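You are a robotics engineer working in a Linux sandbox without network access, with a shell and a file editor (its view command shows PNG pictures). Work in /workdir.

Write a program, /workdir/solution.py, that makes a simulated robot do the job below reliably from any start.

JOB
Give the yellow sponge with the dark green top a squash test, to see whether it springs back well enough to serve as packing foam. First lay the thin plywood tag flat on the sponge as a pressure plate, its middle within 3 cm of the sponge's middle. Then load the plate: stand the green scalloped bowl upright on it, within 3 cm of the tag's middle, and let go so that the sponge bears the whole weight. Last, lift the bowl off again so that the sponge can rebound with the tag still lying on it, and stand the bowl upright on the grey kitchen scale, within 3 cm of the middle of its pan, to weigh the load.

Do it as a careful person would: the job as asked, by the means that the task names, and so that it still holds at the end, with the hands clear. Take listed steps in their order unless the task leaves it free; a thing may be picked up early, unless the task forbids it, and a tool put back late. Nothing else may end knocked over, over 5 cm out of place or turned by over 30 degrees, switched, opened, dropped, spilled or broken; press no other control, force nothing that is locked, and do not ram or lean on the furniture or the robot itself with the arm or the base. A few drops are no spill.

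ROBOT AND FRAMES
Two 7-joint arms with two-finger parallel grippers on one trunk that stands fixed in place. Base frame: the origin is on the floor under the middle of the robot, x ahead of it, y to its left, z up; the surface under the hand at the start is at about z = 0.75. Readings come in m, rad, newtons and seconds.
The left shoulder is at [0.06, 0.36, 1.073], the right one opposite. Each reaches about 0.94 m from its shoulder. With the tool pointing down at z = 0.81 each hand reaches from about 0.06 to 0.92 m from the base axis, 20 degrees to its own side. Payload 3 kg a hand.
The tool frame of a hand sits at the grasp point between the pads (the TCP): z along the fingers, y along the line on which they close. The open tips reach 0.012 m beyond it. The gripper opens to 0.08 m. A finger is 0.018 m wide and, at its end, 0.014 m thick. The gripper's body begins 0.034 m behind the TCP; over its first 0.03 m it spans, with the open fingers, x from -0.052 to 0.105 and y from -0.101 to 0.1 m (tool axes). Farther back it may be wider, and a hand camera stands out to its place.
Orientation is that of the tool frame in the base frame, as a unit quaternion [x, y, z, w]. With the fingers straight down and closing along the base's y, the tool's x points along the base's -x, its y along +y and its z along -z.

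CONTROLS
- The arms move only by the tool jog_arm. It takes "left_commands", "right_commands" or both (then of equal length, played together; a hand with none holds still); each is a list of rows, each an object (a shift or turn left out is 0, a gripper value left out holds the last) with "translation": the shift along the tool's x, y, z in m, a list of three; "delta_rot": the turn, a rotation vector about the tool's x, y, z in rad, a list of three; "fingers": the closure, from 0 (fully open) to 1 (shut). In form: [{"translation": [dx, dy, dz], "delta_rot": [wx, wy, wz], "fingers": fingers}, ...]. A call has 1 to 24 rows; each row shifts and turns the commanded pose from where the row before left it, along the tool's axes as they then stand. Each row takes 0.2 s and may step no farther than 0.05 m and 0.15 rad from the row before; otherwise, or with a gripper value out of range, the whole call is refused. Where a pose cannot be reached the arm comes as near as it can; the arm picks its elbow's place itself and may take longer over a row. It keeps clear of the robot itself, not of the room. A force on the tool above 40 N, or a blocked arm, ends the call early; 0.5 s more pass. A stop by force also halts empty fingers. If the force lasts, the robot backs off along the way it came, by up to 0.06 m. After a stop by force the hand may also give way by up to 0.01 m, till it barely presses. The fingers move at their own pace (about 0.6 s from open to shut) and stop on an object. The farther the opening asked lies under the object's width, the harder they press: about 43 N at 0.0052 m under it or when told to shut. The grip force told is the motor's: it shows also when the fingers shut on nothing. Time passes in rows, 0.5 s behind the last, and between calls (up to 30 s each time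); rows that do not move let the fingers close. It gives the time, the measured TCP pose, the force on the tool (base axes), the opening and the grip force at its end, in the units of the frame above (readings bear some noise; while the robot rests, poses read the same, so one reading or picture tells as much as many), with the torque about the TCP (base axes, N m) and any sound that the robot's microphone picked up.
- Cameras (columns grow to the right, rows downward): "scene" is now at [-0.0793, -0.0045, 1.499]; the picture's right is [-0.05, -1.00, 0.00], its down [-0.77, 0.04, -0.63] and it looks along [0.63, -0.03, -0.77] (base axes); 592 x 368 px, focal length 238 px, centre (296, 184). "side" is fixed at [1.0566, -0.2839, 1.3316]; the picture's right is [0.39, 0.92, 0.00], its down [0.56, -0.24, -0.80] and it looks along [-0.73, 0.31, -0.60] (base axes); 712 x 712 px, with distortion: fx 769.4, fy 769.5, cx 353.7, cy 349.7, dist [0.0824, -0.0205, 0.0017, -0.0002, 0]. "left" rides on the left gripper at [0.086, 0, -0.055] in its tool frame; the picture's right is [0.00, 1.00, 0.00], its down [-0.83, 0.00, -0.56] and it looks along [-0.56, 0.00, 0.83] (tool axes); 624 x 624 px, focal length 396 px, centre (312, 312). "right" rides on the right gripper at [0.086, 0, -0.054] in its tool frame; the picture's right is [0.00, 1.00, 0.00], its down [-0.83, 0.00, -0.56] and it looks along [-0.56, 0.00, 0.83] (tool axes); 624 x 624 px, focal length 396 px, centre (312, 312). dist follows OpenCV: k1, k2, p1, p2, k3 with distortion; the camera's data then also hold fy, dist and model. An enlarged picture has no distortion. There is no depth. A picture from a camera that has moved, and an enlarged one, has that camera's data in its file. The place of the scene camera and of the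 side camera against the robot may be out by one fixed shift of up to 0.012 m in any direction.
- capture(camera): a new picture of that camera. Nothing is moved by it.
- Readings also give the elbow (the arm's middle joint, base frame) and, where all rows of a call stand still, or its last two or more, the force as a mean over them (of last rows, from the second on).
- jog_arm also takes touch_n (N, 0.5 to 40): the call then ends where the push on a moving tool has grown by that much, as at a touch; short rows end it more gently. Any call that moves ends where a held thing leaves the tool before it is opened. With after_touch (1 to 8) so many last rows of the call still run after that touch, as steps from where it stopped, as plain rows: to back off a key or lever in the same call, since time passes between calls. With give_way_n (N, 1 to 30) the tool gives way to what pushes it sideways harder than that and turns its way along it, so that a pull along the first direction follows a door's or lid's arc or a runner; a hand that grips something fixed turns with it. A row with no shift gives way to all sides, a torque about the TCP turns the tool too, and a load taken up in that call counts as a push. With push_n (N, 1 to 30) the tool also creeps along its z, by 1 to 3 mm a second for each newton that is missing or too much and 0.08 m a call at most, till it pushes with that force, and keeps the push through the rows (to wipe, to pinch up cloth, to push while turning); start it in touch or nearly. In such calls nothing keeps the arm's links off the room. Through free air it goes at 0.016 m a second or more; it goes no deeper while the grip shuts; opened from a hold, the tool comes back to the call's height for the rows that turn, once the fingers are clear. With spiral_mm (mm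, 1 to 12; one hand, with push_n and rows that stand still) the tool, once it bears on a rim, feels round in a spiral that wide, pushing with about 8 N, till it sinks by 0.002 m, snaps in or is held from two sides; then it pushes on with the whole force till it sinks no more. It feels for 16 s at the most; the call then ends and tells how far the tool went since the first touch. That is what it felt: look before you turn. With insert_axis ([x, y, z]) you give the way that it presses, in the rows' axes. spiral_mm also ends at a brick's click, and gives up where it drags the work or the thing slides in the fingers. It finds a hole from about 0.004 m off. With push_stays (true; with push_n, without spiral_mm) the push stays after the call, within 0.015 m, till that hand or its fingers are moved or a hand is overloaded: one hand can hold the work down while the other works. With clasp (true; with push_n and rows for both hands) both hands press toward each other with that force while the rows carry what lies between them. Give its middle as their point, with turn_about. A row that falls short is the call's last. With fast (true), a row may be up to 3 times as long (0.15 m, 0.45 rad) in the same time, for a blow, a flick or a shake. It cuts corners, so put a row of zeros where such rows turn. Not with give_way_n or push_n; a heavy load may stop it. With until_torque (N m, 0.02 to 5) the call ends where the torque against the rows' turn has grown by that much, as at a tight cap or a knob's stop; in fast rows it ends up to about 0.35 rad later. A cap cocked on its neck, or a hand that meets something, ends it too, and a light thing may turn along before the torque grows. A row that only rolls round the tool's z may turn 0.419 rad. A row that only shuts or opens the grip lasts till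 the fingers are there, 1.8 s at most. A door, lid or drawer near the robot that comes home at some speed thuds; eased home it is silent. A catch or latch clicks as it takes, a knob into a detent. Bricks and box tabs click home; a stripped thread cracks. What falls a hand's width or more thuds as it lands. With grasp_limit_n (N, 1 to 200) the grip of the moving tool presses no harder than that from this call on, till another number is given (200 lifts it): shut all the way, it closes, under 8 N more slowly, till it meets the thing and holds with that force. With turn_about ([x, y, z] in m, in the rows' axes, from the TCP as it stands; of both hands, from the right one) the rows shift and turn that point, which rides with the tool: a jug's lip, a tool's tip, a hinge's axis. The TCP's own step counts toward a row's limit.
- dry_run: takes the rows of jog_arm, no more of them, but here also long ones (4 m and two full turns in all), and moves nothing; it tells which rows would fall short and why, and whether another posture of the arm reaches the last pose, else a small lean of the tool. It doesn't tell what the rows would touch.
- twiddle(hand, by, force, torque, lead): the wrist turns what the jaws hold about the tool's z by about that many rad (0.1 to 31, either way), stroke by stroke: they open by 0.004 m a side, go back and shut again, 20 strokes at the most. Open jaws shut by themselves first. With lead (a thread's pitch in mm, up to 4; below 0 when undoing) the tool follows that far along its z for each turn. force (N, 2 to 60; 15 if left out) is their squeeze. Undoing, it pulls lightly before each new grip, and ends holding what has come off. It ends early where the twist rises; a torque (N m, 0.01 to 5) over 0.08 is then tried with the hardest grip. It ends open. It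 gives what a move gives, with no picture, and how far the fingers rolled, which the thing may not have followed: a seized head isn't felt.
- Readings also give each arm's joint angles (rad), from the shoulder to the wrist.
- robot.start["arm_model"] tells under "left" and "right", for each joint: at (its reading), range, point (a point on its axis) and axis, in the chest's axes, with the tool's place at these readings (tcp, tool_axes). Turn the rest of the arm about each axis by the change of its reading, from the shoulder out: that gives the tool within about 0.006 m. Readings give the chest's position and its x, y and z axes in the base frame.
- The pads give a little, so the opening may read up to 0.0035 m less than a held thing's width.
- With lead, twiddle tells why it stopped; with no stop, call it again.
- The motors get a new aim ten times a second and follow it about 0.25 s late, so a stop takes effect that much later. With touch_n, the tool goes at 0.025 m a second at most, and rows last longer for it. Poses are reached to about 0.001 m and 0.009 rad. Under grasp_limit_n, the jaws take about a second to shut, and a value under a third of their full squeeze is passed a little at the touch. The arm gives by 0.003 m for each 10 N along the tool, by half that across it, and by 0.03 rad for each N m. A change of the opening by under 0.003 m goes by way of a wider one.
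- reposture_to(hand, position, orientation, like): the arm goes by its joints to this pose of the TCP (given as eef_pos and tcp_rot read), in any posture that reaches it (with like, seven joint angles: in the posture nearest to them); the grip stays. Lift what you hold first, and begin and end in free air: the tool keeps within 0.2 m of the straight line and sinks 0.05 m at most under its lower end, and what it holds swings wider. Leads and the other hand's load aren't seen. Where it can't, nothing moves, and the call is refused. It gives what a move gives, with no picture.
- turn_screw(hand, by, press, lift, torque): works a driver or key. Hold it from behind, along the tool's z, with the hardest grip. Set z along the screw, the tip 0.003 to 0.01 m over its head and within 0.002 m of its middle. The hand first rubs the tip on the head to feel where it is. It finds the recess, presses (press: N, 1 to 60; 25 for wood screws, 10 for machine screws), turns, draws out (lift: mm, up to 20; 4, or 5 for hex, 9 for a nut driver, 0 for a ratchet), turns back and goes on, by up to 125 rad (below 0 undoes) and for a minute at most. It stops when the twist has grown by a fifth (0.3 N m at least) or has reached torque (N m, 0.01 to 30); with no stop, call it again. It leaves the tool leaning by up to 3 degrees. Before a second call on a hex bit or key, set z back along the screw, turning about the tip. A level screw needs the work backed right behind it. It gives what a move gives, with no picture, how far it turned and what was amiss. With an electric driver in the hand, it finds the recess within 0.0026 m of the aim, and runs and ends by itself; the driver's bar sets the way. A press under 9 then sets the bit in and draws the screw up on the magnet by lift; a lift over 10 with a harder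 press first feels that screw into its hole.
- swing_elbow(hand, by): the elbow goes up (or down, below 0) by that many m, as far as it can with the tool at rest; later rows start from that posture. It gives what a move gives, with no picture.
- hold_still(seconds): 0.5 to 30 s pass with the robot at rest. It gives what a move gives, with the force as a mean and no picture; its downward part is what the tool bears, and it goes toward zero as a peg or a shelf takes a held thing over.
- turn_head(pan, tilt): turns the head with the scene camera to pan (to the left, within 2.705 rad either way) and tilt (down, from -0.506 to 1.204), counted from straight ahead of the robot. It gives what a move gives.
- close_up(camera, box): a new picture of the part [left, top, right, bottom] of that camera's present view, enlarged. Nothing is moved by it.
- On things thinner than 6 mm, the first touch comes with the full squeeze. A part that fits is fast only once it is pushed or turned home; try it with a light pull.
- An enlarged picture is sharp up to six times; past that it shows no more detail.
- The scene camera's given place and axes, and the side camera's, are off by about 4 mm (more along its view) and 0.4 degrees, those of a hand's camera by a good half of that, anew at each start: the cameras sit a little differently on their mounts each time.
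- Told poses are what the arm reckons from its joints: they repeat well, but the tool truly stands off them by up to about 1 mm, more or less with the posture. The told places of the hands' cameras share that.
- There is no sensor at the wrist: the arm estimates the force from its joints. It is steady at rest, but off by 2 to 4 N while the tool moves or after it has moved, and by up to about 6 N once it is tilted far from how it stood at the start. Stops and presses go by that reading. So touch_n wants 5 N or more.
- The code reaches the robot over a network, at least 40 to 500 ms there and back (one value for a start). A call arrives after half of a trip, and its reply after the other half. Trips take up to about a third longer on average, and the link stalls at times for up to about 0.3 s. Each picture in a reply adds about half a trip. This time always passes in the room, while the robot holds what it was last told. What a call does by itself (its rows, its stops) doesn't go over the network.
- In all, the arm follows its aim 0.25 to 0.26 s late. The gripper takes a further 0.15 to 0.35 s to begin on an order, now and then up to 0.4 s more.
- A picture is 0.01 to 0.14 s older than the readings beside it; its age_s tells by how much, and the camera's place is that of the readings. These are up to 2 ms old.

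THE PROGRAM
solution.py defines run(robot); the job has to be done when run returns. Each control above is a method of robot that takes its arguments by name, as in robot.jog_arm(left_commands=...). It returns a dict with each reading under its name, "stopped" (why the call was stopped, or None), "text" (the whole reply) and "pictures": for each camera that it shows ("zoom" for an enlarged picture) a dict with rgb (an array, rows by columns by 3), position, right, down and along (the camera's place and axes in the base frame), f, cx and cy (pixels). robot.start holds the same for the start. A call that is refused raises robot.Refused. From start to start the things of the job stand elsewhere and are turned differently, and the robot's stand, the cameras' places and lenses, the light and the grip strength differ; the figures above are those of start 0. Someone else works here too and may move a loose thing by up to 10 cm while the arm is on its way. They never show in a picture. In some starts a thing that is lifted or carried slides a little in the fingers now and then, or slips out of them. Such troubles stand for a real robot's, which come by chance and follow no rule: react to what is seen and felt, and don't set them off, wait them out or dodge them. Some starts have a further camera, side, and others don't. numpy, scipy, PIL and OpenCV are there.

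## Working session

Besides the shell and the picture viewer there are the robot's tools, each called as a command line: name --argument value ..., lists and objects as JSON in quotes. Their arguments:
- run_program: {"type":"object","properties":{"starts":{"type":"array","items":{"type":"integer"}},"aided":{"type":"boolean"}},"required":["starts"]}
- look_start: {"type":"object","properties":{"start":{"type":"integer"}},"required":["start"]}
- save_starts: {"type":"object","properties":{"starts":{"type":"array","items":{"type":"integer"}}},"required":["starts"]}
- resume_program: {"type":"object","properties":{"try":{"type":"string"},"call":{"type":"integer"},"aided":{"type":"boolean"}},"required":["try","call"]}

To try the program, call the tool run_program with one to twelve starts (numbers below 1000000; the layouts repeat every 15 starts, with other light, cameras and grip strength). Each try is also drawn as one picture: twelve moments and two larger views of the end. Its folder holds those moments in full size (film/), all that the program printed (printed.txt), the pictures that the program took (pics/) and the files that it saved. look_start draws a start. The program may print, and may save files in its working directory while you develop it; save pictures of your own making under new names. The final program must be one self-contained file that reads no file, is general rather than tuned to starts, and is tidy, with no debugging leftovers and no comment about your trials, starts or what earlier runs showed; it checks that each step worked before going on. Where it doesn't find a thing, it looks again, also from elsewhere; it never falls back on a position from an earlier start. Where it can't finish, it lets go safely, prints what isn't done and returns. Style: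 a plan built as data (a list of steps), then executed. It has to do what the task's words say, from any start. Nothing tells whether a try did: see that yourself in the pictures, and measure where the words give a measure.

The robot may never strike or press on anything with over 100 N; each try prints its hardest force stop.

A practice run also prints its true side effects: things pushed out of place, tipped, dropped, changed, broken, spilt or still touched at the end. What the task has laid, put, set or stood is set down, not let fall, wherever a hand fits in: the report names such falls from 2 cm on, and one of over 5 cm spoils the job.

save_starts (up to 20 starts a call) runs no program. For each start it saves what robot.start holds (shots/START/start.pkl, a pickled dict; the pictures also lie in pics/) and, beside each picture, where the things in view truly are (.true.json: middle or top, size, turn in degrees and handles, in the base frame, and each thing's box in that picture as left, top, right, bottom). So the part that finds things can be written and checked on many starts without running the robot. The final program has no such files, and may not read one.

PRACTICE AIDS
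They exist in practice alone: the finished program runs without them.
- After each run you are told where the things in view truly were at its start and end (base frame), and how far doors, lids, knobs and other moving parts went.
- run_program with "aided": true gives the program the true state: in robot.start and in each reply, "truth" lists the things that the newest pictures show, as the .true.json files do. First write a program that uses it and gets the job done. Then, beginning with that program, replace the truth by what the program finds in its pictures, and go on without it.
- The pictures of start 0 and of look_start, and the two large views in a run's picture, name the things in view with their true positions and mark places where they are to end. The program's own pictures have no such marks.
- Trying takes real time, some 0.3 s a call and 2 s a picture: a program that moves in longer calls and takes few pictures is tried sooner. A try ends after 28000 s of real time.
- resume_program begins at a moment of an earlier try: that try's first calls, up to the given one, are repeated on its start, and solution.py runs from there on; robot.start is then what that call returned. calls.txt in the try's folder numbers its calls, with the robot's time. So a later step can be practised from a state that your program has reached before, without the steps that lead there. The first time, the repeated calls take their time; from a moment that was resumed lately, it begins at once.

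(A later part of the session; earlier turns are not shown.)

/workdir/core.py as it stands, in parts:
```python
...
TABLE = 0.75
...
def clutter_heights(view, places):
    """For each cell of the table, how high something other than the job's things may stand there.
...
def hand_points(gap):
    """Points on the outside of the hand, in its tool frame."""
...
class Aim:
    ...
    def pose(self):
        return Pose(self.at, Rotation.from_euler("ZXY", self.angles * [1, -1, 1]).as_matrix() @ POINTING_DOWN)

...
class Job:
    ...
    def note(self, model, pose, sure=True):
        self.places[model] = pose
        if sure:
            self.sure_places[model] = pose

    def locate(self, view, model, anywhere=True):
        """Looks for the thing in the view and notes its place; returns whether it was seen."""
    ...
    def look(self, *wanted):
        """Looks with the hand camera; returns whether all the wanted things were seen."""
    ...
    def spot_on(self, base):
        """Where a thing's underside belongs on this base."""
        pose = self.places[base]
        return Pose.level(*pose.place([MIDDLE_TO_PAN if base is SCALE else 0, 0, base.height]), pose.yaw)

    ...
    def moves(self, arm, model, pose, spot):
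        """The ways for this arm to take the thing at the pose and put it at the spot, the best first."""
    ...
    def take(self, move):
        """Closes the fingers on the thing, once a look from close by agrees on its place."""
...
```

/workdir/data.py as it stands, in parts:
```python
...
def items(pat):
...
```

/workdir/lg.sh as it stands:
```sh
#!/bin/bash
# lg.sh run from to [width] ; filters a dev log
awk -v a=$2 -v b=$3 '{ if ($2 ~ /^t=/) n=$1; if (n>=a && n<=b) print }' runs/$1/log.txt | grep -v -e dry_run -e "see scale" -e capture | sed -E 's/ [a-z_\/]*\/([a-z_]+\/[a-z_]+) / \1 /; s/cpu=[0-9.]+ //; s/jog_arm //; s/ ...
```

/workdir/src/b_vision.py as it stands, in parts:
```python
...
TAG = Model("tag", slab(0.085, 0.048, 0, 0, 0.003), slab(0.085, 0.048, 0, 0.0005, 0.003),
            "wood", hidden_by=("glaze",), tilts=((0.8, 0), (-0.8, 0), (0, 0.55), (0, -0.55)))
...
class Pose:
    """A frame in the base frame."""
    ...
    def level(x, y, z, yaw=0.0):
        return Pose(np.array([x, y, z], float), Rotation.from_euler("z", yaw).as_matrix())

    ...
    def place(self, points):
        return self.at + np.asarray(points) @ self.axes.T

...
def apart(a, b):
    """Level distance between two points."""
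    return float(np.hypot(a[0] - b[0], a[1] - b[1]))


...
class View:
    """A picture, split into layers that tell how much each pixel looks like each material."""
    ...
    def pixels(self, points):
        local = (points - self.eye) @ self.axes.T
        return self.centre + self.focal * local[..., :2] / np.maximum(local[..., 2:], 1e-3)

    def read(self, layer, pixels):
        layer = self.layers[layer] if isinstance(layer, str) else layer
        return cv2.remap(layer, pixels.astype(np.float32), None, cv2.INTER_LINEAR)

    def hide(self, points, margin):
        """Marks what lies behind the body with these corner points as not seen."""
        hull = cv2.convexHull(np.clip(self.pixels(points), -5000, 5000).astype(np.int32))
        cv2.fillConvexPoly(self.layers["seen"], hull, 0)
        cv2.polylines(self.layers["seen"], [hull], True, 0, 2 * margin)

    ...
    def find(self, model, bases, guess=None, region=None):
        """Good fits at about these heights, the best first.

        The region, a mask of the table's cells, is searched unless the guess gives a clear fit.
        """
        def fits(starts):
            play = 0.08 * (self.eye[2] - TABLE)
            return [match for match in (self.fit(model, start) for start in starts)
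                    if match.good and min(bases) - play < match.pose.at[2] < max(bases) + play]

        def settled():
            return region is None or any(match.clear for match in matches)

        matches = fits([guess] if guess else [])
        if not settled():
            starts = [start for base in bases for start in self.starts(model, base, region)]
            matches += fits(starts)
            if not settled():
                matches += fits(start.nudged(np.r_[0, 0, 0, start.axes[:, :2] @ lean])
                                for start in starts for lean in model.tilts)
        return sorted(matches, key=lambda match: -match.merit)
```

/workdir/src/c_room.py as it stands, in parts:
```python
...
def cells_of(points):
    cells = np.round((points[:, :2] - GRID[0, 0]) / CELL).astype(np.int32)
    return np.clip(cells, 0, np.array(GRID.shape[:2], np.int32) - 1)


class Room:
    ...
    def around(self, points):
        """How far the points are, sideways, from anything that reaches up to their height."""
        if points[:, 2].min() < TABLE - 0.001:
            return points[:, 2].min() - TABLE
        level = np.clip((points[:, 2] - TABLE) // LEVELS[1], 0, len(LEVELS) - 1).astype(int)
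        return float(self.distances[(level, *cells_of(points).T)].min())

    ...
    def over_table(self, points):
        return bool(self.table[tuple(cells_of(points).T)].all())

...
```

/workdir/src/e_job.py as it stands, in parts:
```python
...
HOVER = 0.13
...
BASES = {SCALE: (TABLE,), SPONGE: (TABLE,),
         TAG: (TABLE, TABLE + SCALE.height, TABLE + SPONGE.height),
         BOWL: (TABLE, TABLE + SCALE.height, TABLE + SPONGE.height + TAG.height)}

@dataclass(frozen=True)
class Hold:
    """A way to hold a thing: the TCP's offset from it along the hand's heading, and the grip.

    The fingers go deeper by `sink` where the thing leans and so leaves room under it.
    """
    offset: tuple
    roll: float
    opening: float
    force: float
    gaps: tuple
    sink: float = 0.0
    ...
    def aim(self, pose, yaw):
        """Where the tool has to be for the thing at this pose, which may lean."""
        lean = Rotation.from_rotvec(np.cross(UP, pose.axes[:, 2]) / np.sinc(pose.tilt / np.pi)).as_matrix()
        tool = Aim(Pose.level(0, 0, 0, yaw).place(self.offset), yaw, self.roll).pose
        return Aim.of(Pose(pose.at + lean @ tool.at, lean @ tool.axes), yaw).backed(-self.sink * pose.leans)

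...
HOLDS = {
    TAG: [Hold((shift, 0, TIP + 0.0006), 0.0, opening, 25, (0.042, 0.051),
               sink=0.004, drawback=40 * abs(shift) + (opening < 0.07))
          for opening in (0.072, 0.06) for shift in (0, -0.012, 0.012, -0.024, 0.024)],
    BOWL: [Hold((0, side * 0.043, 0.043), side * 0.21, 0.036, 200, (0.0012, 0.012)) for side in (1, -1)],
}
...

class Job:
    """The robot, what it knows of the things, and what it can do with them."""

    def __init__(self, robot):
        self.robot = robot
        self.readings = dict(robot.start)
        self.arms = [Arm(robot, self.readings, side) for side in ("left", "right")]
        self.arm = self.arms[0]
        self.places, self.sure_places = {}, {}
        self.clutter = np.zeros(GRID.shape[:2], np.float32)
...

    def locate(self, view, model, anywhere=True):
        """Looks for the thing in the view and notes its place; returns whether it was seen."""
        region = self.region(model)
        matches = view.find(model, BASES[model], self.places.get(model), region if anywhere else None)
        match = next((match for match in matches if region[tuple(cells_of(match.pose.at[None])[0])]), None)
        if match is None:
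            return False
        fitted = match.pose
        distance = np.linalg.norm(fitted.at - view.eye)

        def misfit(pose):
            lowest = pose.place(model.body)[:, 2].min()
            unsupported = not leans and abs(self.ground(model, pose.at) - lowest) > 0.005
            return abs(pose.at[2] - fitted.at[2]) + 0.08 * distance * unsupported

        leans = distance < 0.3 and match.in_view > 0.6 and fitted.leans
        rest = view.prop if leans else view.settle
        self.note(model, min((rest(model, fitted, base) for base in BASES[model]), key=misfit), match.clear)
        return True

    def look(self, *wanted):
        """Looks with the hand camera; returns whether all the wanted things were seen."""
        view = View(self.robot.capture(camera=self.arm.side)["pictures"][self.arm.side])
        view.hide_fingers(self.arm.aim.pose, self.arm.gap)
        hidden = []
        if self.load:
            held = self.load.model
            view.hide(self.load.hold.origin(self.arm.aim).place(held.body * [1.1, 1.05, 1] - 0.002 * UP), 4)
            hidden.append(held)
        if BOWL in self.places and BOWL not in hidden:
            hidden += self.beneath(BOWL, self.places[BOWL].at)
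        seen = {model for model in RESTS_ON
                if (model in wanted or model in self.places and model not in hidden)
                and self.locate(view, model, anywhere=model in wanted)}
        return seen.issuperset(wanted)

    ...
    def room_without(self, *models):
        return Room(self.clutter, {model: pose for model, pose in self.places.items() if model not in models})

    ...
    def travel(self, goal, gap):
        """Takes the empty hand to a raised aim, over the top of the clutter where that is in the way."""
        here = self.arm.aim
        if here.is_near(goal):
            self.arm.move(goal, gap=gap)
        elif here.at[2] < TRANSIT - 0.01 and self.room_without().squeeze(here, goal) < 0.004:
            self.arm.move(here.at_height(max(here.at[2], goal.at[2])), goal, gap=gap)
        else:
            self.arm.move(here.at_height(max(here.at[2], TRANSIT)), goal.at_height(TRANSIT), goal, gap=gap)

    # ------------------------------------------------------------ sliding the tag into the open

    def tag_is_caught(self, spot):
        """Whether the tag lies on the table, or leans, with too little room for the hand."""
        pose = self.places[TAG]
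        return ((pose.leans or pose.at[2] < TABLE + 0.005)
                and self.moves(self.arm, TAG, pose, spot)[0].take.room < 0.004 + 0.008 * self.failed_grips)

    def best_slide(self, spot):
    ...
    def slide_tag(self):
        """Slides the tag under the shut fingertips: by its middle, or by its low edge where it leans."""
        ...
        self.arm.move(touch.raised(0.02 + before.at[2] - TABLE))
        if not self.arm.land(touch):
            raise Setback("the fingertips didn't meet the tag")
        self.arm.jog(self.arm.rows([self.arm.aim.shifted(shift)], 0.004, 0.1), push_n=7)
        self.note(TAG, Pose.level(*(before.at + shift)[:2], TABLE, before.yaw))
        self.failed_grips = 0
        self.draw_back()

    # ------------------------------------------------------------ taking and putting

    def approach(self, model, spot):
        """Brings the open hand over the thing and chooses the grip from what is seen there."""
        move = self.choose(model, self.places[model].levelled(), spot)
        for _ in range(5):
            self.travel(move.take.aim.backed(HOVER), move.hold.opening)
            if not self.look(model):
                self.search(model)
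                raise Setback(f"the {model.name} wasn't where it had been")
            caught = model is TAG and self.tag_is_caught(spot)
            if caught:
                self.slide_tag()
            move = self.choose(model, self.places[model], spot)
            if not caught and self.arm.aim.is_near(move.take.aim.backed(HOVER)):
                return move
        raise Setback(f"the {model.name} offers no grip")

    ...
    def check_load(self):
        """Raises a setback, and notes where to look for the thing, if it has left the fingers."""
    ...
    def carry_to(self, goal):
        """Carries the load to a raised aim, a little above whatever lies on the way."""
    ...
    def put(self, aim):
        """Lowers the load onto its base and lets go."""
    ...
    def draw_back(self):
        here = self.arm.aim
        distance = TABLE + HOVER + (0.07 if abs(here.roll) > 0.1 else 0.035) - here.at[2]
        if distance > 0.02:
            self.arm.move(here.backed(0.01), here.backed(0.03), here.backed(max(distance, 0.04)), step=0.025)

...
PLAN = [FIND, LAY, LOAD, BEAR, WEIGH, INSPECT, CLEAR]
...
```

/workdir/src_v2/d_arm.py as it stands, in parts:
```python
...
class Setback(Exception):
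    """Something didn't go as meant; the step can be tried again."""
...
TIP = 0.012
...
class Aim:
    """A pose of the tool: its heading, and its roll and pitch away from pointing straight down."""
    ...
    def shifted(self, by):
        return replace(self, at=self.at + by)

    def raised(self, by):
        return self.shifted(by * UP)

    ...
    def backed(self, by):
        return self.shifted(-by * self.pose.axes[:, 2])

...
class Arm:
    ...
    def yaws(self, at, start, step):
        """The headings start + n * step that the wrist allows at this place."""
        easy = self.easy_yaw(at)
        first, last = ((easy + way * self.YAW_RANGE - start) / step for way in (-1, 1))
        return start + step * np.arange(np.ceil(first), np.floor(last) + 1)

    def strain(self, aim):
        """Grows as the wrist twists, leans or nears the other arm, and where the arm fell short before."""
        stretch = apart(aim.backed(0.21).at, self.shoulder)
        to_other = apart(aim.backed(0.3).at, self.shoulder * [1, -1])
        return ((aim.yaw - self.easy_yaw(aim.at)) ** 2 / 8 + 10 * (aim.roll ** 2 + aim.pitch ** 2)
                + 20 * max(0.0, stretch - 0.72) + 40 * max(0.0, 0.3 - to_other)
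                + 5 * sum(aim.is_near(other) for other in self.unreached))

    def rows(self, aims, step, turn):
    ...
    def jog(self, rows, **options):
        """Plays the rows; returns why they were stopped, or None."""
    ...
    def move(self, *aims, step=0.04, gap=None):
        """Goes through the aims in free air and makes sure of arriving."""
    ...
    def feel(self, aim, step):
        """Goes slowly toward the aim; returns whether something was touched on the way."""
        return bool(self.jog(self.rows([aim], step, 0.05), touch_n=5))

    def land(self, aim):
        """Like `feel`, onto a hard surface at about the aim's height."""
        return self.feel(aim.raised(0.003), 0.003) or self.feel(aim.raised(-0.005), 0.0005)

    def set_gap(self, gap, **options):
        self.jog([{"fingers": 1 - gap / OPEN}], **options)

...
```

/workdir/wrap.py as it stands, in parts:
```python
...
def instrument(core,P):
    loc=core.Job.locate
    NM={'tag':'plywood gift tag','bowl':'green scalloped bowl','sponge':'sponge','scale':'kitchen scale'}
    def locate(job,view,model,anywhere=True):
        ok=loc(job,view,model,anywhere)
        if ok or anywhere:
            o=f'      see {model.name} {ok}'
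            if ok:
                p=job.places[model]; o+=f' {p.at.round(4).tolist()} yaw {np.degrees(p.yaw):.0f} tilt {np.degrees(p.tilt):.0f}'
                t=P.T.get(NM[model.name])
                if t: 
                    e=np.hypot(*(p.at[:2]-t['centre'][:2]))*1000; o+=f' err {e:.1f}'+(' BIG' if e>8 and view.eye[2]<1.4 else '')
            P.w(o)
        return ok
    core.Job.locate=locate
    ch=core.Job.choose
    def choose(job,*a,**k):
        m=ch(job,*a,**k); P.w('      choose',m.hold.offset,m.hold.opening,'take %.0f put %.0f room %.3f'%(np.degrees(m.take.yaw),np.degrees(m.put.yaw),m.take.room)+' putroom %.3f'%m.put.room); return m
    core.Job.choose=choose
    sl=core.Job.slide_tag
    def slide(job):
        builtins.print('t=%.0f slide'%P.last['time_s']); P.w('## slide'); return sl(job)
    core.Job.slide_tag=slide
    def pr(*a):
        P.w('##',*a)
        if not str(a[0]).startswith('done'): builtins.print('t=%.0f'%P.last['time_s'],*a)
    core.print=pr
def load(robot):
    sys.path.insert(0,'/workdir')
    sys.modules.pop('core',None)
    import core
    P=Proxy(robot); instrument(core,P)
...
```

```bash
cd /workdir && cat > v/st.py <<'E'
import sys; sys.path.insert(0,'/workdir')
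import pickle,numpy as np,core,glob
from scipy.spatial.transform import Rotation as Ro
def state(run,n):
    fs=sorted(glob.glob(f'/workdir/runs/{run}/[0-9][0-9][0-9].pkl'))
    d=pickle.load(open(f'/workdir/runs/{run}/{n:03d}.pkl','rb'))
    class R: start=d['last']
    job=core.Job(R)
    for f in fs:
        z=pickle.load(open(f,'rb'))
        if 'zoom' in z['pictures']: break
    v=core.View(z['pictures']['zoom'])
    for m in core.RESTS_ON: job.locate(v,m)
    job.clutter=core.clutter_heights(v,job.places)
    NM={core.TAG:'plywood gift tag',core.BOWL:'green scalloped bowl',core.SPONGE:'sponge'}
    for m,nm in NM.items():
        for t in d['truth']:
            if t['name']==nm: job.note(m,core.Pose.level(*t['centre'][:2],t['centre'][2]-m.height/2,np.radians(t.get('yaw',job.places[m].yaw*57.3))))
    R.capture=staticmethod(lambda camera:d)
    print('look',job.look(core.TAG))
    for m,p in job.places.items(): print(m.name,p.at.round(3),'yaw %.0f tilt %.0f'%(np.degrees(p.yaw),np.degrees(p.tilt)),p.axes[2].round(2))
    return job
if __name__=='__main__':
    job=state(sys.argv[1],int(sys.argv[2]))
    for m in job.moves(job.arm,core.TAG,job.places[core.TAG],job.spot_on(core.SPONGE))[:6]:
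        print(m.hold.offset,m.hold.opening,np.degrees(m.take.aim.angles).round(),'room %.3f cost %.1f'%(m.take.room,m.take.cost), m.take.aim.pose.place(core.hand_points(m.hold.opening))[:,2].min().round(3))
E
python3 v/st.py 015_start4 96;  ./lg.sh 015_start10 20 110 150 | grep -v "see bowl\|see sponge\|turn_he\|close_u\|park\|draw_back" | cut -c1-150
```

```text
look True
scale [ 0.547 -0.15   0.75 ] yaw -0 tilt 0 [-0.  0.  1.]
sponge [ 0.305 -0.099  0.75 ] yaw 114 tilt 0 [0. 0. 1.]
tag [ 0.286 -0.023  0.768] yaw 115 tilt 22 [-0.33  0.15  0.93]
bowl [0.601 0.213 0.75 ] yaw 102 tilt 0 [0. 0. 1.]
(-0.012, 0, 0.0126) 0.072 [-66.   9. -20.] room 0.031 cost 1.5 0.75
(-0.012, 0, 0.0126) 0.06 [-66.   9. -20.] room 0.029 cost 1.7 0.751
(0, 0, 0.0126) 0.072 [-66.   9. -20.] room 0.018 cost 3.3 0.754
(-0.012, 0, 0.0126) 0.072 [-66.   9. -20.] room 0.031 cost 1.5 0.75
(-0.012, 0, 0.0126) 0.072 [-66.   9. -20.] room 0.031 cost 1.5 0.75
(-0.012, 0, 0.0126) 0.072 [-66.   9. -20.] room 0.031 cost 1.5 0.75
 20 transfer/set_gap l[.5253, -.0576, .805] yaw=-158 .0599 Fz=.9 | tag [.528, -.057, .778] 21.0 12 |onge [.466, -.088, .766] 
 21 transfer/move l[.5253, -.0577, .8343] yaw=-158 .0599 Fz=-.6 | tag [.528, -.057, .778] 21.0 12 |onge [.466, -.088, .766] 
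 22 transfer/set_gap l[.5253, -.058, .8345] yaw=-158 .0000 Fz=-.3 | tag [.528, -.057, .778] 21.0 12 |onge [.466, -.088, .766] 
## setback: the tag slipped out of the fingers
 choose (.012, 0, .0126) .072 take -158 put -158 room .002 putroom .030
 25 travel/move l[.5151, -.0622, .8924] yaw=-158 .0721 Fz=1.2 | tag [.528, -.057, .778] 21.0 12 |onge [.466, -.088, .766] 
 see tag True [.5265, -.0571, .7774] yaw -159 tilt 13 err 1.5
 choose (0, 0, .0126) .072 take -159 put -158 room .009 putroom .037
 28 travel/move l[.5543, -.0475, .9132] yaw=-159 .0721 Fz=.4 | tag [.528, -.057, .778] 21.0 12 |onge [.466, -.088, .766] 
 see tag True [.5254, -.057, .7771] yaw -159 tilt 12 err 2.6
 choose (0, 0, .0126) .072 take -159 put -158 room .009 putroom .037
 31 take/move l[.5374, -.0519, .8343] yaw=-158 .0721 Fz=2.2 | tag [.528, -.057, .778] 21.0 12 |onge [.466, -.088, .766] 
 see tag True [.5258, -.0574, .7767] yaw -159 tilt 11 err 2.3
 33 reach_astride/move l[.5326, -.0549, .8123] yaw=-159 .0721 Fz=.7 | tag [.528, -.057, .778] 21.0 12 |onge [.466, -.088, .766] 
 34 reach_astride/feel l[.5276, -.0569, .7848] yaw=-159 .0721 Fz=2.3 | tag [.528, -.057, .778] 21.0 12 |onge [.466, -.088, .766] 
 35 take/set_gap l[.5277, -.0569, .785] yaw=-159 .0475 Fz=2.2 | tag [.528, -.057, .778] 21.0 12 |onge [.466, -.088, .766] 
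 36 carry/move l[.5273, -.0571, .8161] yaw=-159 .0470 Fz=1.2 | tag [.527, -.057, .803] 21.0 14 |onge [.466, -.088, .766] 
 37 carry/move l[.4129, -.1075, .8172] yaw=-158 .0354 Fz=1.4 | tag [.417, -.109, .778] 21.0 39 |onge [.466, -.088, .766] STOP left the tool
## setback: the tag slipped out of the fingers
## setback: stopped in row 1 (left hand): the held thing left the tool; the commanded pose is now the measured one
 choose (0, 0, .0126) .072 take -158 put -158 room .002 putroom .026
 40 travel/move l[.413, -.107, .8924] yaw=-158 .0718 Fz=2.2 | tag [.417, -.109, .778] 21.0 39 |onge [.466, -.088, .766] 
 see tag False
 see tag True [.4411, -.1047, .75] yaw 19 tilt 0 err 24.5
## setback: the tag wasn't where it had been
 choose (.024, 0, .0126) .072 take 19 put 22 room .013 putroom .044
 48 travel/move l[.464, -.0971, .8929] yaw=19 .0718 Fz=1.2 | tag [.417, -.109, .778] 21.0 39 |onge [.466, -.088, .766] 
 see tag True [.4207, -.1094, .7767] yaw 21 tilt 39 err 3.8
## slide
 50 travel/move l[.3918, -.1199, .895] yaw=-39 .0000 Fz=1.4 | tag [.417, -.109, .778] 21.0 39 |onge [.466, -.088, .766] 
 51 slide_tag/move l[.3922, -.1216, .8197] yaw=-39 .0000 Fz=1.7 | tag [.417, -.109, .778] 21.0 39 |onge [.466, -.088, .766] 
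 see tag True [.4173, -.1105, .7771] yaw 21 tilt 39 err 1.5
 53 slide_tag/move l[.3923, -.1197, .8121] yaw=-39 .0000 Fz=.2 | tag [.417, -.109, .778] 21.0 39 |onge [.466, -.088, .766] 
 54 land/feel l[.3924, -.1197, .7795] yaw=-39 .0000 Fz=1.1 | tag [.421, -.108, .775] 21.0 34 |onge [.475, -.084, .766] STOP changed
 55 approach/slide_tag l[.3922, -.0403, .7655] yaw=-39 .0000 Fz=5.4 | tag [.416, -.046, .751] 3.0 0 |onge [.493, -.06, .785] 
 choose (0, 0, .0126) .072 take -159 put -158 room -.027 putroom .026
 58 travel/move l[.4202, -.0296, .8932] yaw=-159 .0718 Fz=1.3 | tag [.416, -.046, .751] 3.0 0 |onge [.493, -.063, .784] 
 see tag True [.4151, -.0451, .75] yaw 3 tilt 0 err 1.3
 choose (.024, 0, .0126) .072 take -177 put -113 room .009 putroom .043
 61 travel/move l[.3918, -.0464, .8925] yaw=-176 .0718 Fz=1.3 | tag [.416, -.046, .751] 3.0 0 |onge [.493, -.063, .784] 
 see tag True [.4151, -.0449, .75] yaw 3 tilt 0 err 1.4
 choose (.024, 0, .0126) .072 take -177 put -113 room .009 putroom .043
 64 take/move l[.3904, -.0454, .8122] yaw=-177 .0718 Fz=.7 | tag [.416, -.046, .751] 3.0 0 |onge [.493, -.063, .784] 
 see tag True [.4155, -.0453, .75] yaw 3 tilt 0 err .8
 66 reach_down/move l[.392, -.0474, .781] yaw=-176 .0718 Fz=1.9 | tag [.416, -.046, .751] 3.0 0 |onge [.493, -.063, .784] 
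 67 land/feel l[.3919, -.0474, .7661] yaw=-177 .0718 Fz=.2 | tag [.416, -.046, .751] 3.0 0 |onge [.493, -.063, .784] 
 68 land/feel l[.3918, -.0465, .7628] yaw=-177 .0718 Fz=1.5 | tag [.416, -.046, .751] 3.0 0 |onge [.493, -.063, .783] STOP changed
 69 reach_down/move l[.3919, -.0465, .7631] yaw=-177 .0718 Fz=1.8 | tag [.416, -.046, .751] 3.0 0 |onge [.493, -.063, .783] 
 70 take/set_gap l[.3912, -.0466, .7635] yaw=-177 .0470 Fz=.6 | tag [.416, -.045, .752] 3.0 0 |onge [.493, -.063, .783] 
 71 carry/move l[.3912, -.0467, .8157] yaw=-177 .0470 Fz=-.9 | tag [.416, -.046, .804] 3.0 0 |onge [.49, -.072, .838] 
 72 carry/move l[.5161, -.1207, .8168] yaw=-113 .0470 Fz=1.2 | tag [.526, -.098, .805] 67.0 0 |onge [.55, .011, .797] 
 73 carry/move l[.5161, -.1211, .8042] yaw=-113 .0470 Fz=1.3 | tag [.526, -.098, .792] 66.0 0 |onge [.516, -.006, .767] 
 74 transfer/set_gap l[.5162, -.1209, .8044] yaw=-113 .0599 Fz=1.2 | tag [.516, -.097, .768] 50.0 21 |onge [.517, -.006, .766] 
 75 transfer/move l[.5166, -.1202, .8336] yaw=-113 .0599 Fz=.8 | tag [.516, -.097, .768] 50.0 21 |onge [.517, -.006, .766] 
 76 transfer/set_gap l[.5165, -.1206, .8339] yaw=-113 .0000 Fz=.4 | tag [.516, -.097, .768] 50.0 21 |onge [.517, -.006, .766] 
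## setback: the tag slipped out of the fingers
 choose (0, 0, .0126) .072 take -113 put -113 room -.040 putroom .065
 79 travel/move l[.5259, -.0982, .8922] yaw=-113 .0721 Fz=1.8 | tag [.516, -.097, .768] 50.0 21 |onge [.517, -.006, .766] 
 see tag True [.5151, -.0981, .7667] yaw -130 tilt 21 err 1.5
## slide
 81 travel/move l[.4926, -.1263, .8955] yaw=-99 .0381 Fz=.2 | tag [.516, -.097, .768] 50.0 21 |onge [.517, -.006, .766] 
 82 slide_tag/move l[.4918, -.1259, .8204] yaw=-100 .0000 Fz=1.2 | tag [.516, -.097, .768] 50.0 21 |onge [.517, -.006, .766] 
 see tag True [.5149, -.0989, .7665] yaw -129 tilt 21 err 2.2
 84 slide_tag/move l[.4911, -.1274, .8009] yaw=-100 .0000 Fz=.8 | tag [.516, -.097, .768] 50.0 21 |onge [.517, -.006, .766] 
 85 land/feel l[.4926, -.1264, .7718] yaw=-99 .0000 Fz=1.7 | tag [.517, -.098, .766] 49.0 21 |onge [.517, -.004, .766] STOP changed
 86 approach/slide_tag l[.4772, -.1561, .7629] yaw=-100 .0000 Fz=.9 | tag [.517, -.098, .766] 48.0 21 |onge [.517, -.004, .766] STOP limit
 choose (.012, 0, .0126) .072 take -130 put -113 room -.017 putroom .054
 89 travel/move l[.4777, -.1606, .8923] yaw=-130 .0721 Fz=.4 | tag [.517, -.098, .766] 48.0 21 |onge [.517, -.004, .766] 
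 see tag True [.516, -.0986, .7647] yaw 48 tilt 20 err 1.2
## slide
 91 travel/move l[.4913, -.1249, .8947] yaw=-102 .0392 Fz=1.0 | tag [.517, -.098, .766] 48.0 21 |onge [.517, -.004, .766] 
 92 slide_tag/move l[.4916, -.1255, .8196] yaw=-102 .0000 Fz=1.5 | tag [.517, -.098, .766] 48.0 21 |onge [.517, -.004, .766] 
 see tag True [.5159, -.0992, .7656] yaw 48 tilt 21 err 1.6
 94 slide_tag/move l[.4903, -.1263, .8002] yaw=-103 .0000 Fz=.8 | tag [.517, -.098, .766] 48.0 21 |onge [.517, -.004, .766] 
 95 land/feel l[.4918, -.126, .7716] yaw=-103 .0000 Fz=1.1 | tag [.517, -.097, .766] 48.0 21 |onge [.517, -.004, .766] STOP changed
 96 approach/slide_tag l[.4755, -.1567, .7629] yaw=-103 .0000 Fz=2.6 | tag [.516, -.099, .766] 48.0 20 |onge [.517, -.004, .766] STOP limit
 choose (-.012, 0, .0126) .072 take -132 put -158 room -.021 putroom .037
 99 travel/move l[.485, -.158, .8917] yaw=-132 .0726 Fz=1.1 | tag [.516, -.099, .766] 48.0 20 |onge [.517, -.004, .766] 
 see tag True [.5151, -.099, .7632] yaw 48 tilt 18 err .9
## slide
101 travel/move l[.4899, -.1271, .8953] yaw=-71 .0165 Fz=.3 | tag [.516, -.099, .766] 48.0 20 |onge [.517, -.004, .766] 
102 slide_tag/move l[.4907, -.126, .8195] yaw=-72 .0000 Fz=.8 | tag [.516, -.099, .766] 48.0 20 |onge [.517, -.004, .766] 
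 see tag True [.5174, -.1009, .7635] yaw 47 tilt 18 err 2.3
104 slide_tag/move l[.4898, -.1267, .7993] yaw=-72 .0000 Fz=.8 | tag [.516, -.099, .766] 48.0 20 |onge [.517, -.004, .766] 
105 land/feel l[.4907, -.127, .7721] yaw=-72 .0000 Fz=2.1 | tag [.516, -.099, .766] 48.0 20 |onge [.517, -.004, .766] STOP changed
106 approach/slide_tag l[.4695, -.1389, .7672] yaw=-72 .0000 Fz=3.7 | tag [.504, -.105, .762] 44.0 15 |onge [.516, -.004, .766] 
 choose (.024, 0, .0126) .072 take -132 put -113 room .017 putroom .041
109 travel/move l[.4768, -.1297, .892] yaw=-132 .0721 Fz=.1 | tag [.504, -.105, .762] 44.0 13 |onge [.516, -.004, .766] 
 see tag True [.5027, -.1059, .7607] yaw 44 tilt 14 err 1.5
## slide
```

```bash
cd /workdir && python3 - <<'E'
def sub(p,a,b,n=1):
    s=open(p).read(); assert s.count(a)==n,(p,a,s.count(a)); open(p,'w').write(s.replace(a,b))
V='src/b_vision.py'; R='src/c_room.py'; J='src/e_job.py'; A='src/d_arm.py'
s=open(J).read()
i=s.index("    # ------------------------------------------------------------ sliding"); j=s.index("    # ------------------------------------------------------------ taking and")
s=s[:i]+'''    # ------------------------------------------------------------ getting the tag into the open

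    def tag_is_caught(self, spot):
        """Whether the tag lies on the table, or leans, with too little room for the hand."""
        pose = self.places[TAG]
        return ((pose.leans or pose.at[2] < TABLE + 0.005)
                and self.moves(self.arm, TAG, pose, spot)[0].take.room < 0.004 + 0.008 * self.failed_grips)

    def slides(self, pose):
        """Strokes that drag the flat tag under the fingertips."""
        at = np.r_[pose.at[:2], TABLE + TAG.height + TIP]
        for length, heading in product((0.025, 0.04, 0.06, 0.08), np.radians(np.arange(0, 360, 30))):
            shift = Pose.level(0, 0, 0, heading).place([length, 0, 0])
            yield Stroke(at, shift, shift, self.arm.yaws(at, pose.yaw, np.pi / 6))

    def pushes(self, pose):
        """Strokes that push the leaning tag along what it leans on, so that it comes off the end."""
        heading = np.arctan2(pose.axes[1, 2], pose.axes[0, 2])
        downhill, across, _ = Pose.level(0, 0, 0, heading).axes.T
        corners = pose.place(TAG.body)
        height = max(TABLE + 0.004, corners[:, 2].max() - 0.04) + TIP
        for length, way in product((0.05, 0.075, 0.1), (across, -across)):
            at = np.r_[(pose.at + 0.009 * downhill + (min((corners - pose.at) @ way) - 0.028) * way)[:2], height]
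            yield Stroke(at, (length + 0.014) * way, length * way, self.arm.yaws(at, heading, np.pi / 2))

    def best_stroke(self, strokes):
        """The stroke that takes the tag to the freest place, and the hand's aim at its start."""
        pose, room = self.places[TAG], self.room_without(TAG)
        hold, shut = HOLDS[TAG][0], hand_points(0.0)
        opened, options = hand_points(hold.opening), []
        for stroke in strokes:
            way = [Pose.level(*(pose.at + share * stroke.shift)[:2], TABLE, pose.yaw) for share in (0.5, 1)]
            if not room.over_table(way[-1].place(TAG.body)):
                continue
            for_tag = np.mean([min(0.012, room.around(step.place(TAG.body))) for step in way])
            for_grip = max(room.around(hold.aim(way[-1], yaw).pose.place(opened))
                           for yaw in self.arm.yaws(way[-1].at, pose.yaw, np.pi))
            for start in (Aim(stroke.start, yaw) for yaw in stroke.yaws):
                for_hand = min(room.around(start.shifted(share * stroke.way).pose.place(shut)) for share in (0, 0.5, 1))
                merit = 3 * for_tag + min(for_grip, 0.025) + 2 * min(for_hand, 0.02) + 8 * min(for_hand, 0.0)
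                effort = (0.1 * np.linalg.norm(stroke.shift) + 0.008 * self.arm.strain(start)
                          + 0.001 * abs(start.yaw - self.arm.aim.yaw))
                options.append((merit - effort, stroke, start))
        if not options:
            raise Setback("there is no room to move the tag")
        return max(options, key=lambda option: option[0])[1:]

    def free_tag(self):
        """Moves the tag into the open with the shut fingertips."""
        before = self.places[TAG]
        stroke, start = self.best_stroke(self.pushes(before) if before.leans else self.slides(before))
        self.travel(start.raised(HOVER), 0.0)
        self.arm.move(start.raised(0.055))
        if before.leans:
            if not self.arm.feel(start, 0.004):
                self.arm.feel(start.shifted(stroke.way), 0.004)
        elif not self.look(TAG) or apart(self.places[TAG].at, before.at) > 0.012:
            raise Setback("the tag has moved")
        else:
            self.arm.move(start.raised(0.02))
            if not self.arm.land(start):
                raise Setback("the fingertips didn't meet the tag")
            self.arm.jog(self.arm.rows([self.arm.aim.shifted(stroke.way)], 0.004, 0.1), push_n=7)
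        self.note(TAG, Pose.level(*(before.at + stroke.shift)[:2], TABLE, before.yaw))
        self.failed_grips = 0
        self.draw_back()

'''+s[j:]
open(J,'w').write(s)
sub(J,"self.slide_tag()","self.free_tag()")
sub(J,'''class Job:
''','''@dataclass(frozen=True)
class Stroke:
    """A level way of the fingertips, the shift that it gives the tag, and the headings for the hand."""
    start: np.ndarray
    way: np.ndarray
    shift: np.ndarray
    yaws: np.ndarray


class Job:
''')
s=open(J).read()
i=s.index("    def locate(self"); j=s.index("        fitted = match.pose")
s=s[:i]+'''    def locate(self, view, model, wanted=True):
        """Looks for the thing in the view and notes its place; returns whether it was seen.

        A thing that isn't wanted is searched for only if its last place is in view.
        Far from that place, only a clear fit counts.
        """
        last, region = self.places.get(model), self.region(model)
        matches = view.find(model, BASES[model], last, region if wanted or view.shows(last.at) else None)
        match = next((match for match in matches if region[tuple(cells_of(match.pose.at[None])[0])]
                      and (match.clear or last is None or apart(match.pose.at, last.at) < (0.13 if wanted else 0.02))),
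                     None)
        if match is None:
            return False
'''+s[j:]
open(J,'w').write(s)
sub(J,"anywhere=model in wanted","model in wanted")
sub(V,'''    def hide(self, points, margin):''','''    def shows(self, point):
        return self.read("seen", self.pixels(point)[None, None])[0, 0] > 0.5

    def hide(self, points, margin):''')
sub(V,'''for start in starts for lean in model.tilts)''','''for start in starts + [guess] * bool(guess) for lean in model.tilts)''')
W='wrap.py'
sub(W,'''    sl=core.Job.slide_tag
    def slide(job):
        builtins.print('t=%.0f slide'%P.last['time_s']); P.w('## slide'); return sl(job)
    core.Job.slide_tag=slide''','''    sl=core.Job.free_tag
    def slide(job):
        w='push' if job.places[core.TAG].leans else 'slide'
        builtins.print('t=%.0f'%P.last['time_s'],w); P.w('##',w); return sl(job)
    core.Job.free_tag=slide''')
sub(W,"builtins.print('t=%.0f'%P.last['time_s'],*a)","builtins.print('t=%.0f'%P.last['time_s'],' '.join(map(str,a)).replace('setback: the ','')[:60])")
E
./build.sh; cat > drop_solution.py <<'E'
import sys; sys.path.insert(0,'/workdir')
import wrap, numpy as np, json, builtins
from dataclasses import replace
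def run(robot):
    core,P=wrap.load(robot)
    cfg=json.load(open('/workdir/drops.json'))
    rng=np.random.default_rng([cfg['salt'],int(robot.start['pictures']['scene']['rgb'].sum())])
    todo=[]
    for _ in range(cfg['n']):
        if rng.random()<0.55: d=[rng.uniform(-.04,.04),rng.choice([-1,1])*rng.uniform(.033,.046)]
        else: d=[rng.choice([-1,1])*rng.uniform(.048,.075),rng.uniform(-.025,.025)]
        todo.append(d+[rng.uniform(.015,.05)])
    bo=core.Job.bring_over
    def bring(job,base):
        if todo:
            dx,dy,dz=todo.pop(0)
            sp=job.spot_on(base); sp=core.Pose.level(*sp.place([dx,dy,dz]),sp.yaw)
            job.carry_to(job.load.hold.aim(sp,job.load.put.yaw))
            job.arm.set_gap(0.06); job.arm.move(job.arm.aim.backed(0.03)); job.arm.set_gap(0)
            t=P.T['plywood gift tag']; builtins.print('DROP %.3f %.3f -> tilt'%(dx,dy),t.get('tilt'),'sponge',P.T['sponge']['centre'])
            job.check_load()
        return bo(job,base)
    core.Job.bring_over=bring
    core.PLAN[:]=[core.FIND,replace(core.LAY,tries=9),core.CLEAR]
    core.run(P)
E
echo '{"salt":1,"n":3}' > drops.json; cp drop_solution.py solution.py; python3 v/st.py 015_start4 96 | head -7
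```

```text
look True
scale [ 0.547 -0.15   0.75 ] yaw -0 tilt 0 [-0.  0.  1.]
sponge [ 0.306 -0.099  0.75 ] yaw 166 tilt 0 [0. 0. 1.]
tag [ 0.286 -0.023  0.768] yaw 115 tilt 22 [-0.33  0.15  0.93]
bowl [0.601 0.213 0.75 ] yaw 102 tilt 0 [0. 0. 1.]
(-0.012, 0, 0.0126) 0.072 [-66.   9. -20.] room 0.028 cost 1.9 0.75
(-0.012, 0, 0.0126) 0.072 [-66.   9. -20.] room 0.028 cost 1.9 0.75
```

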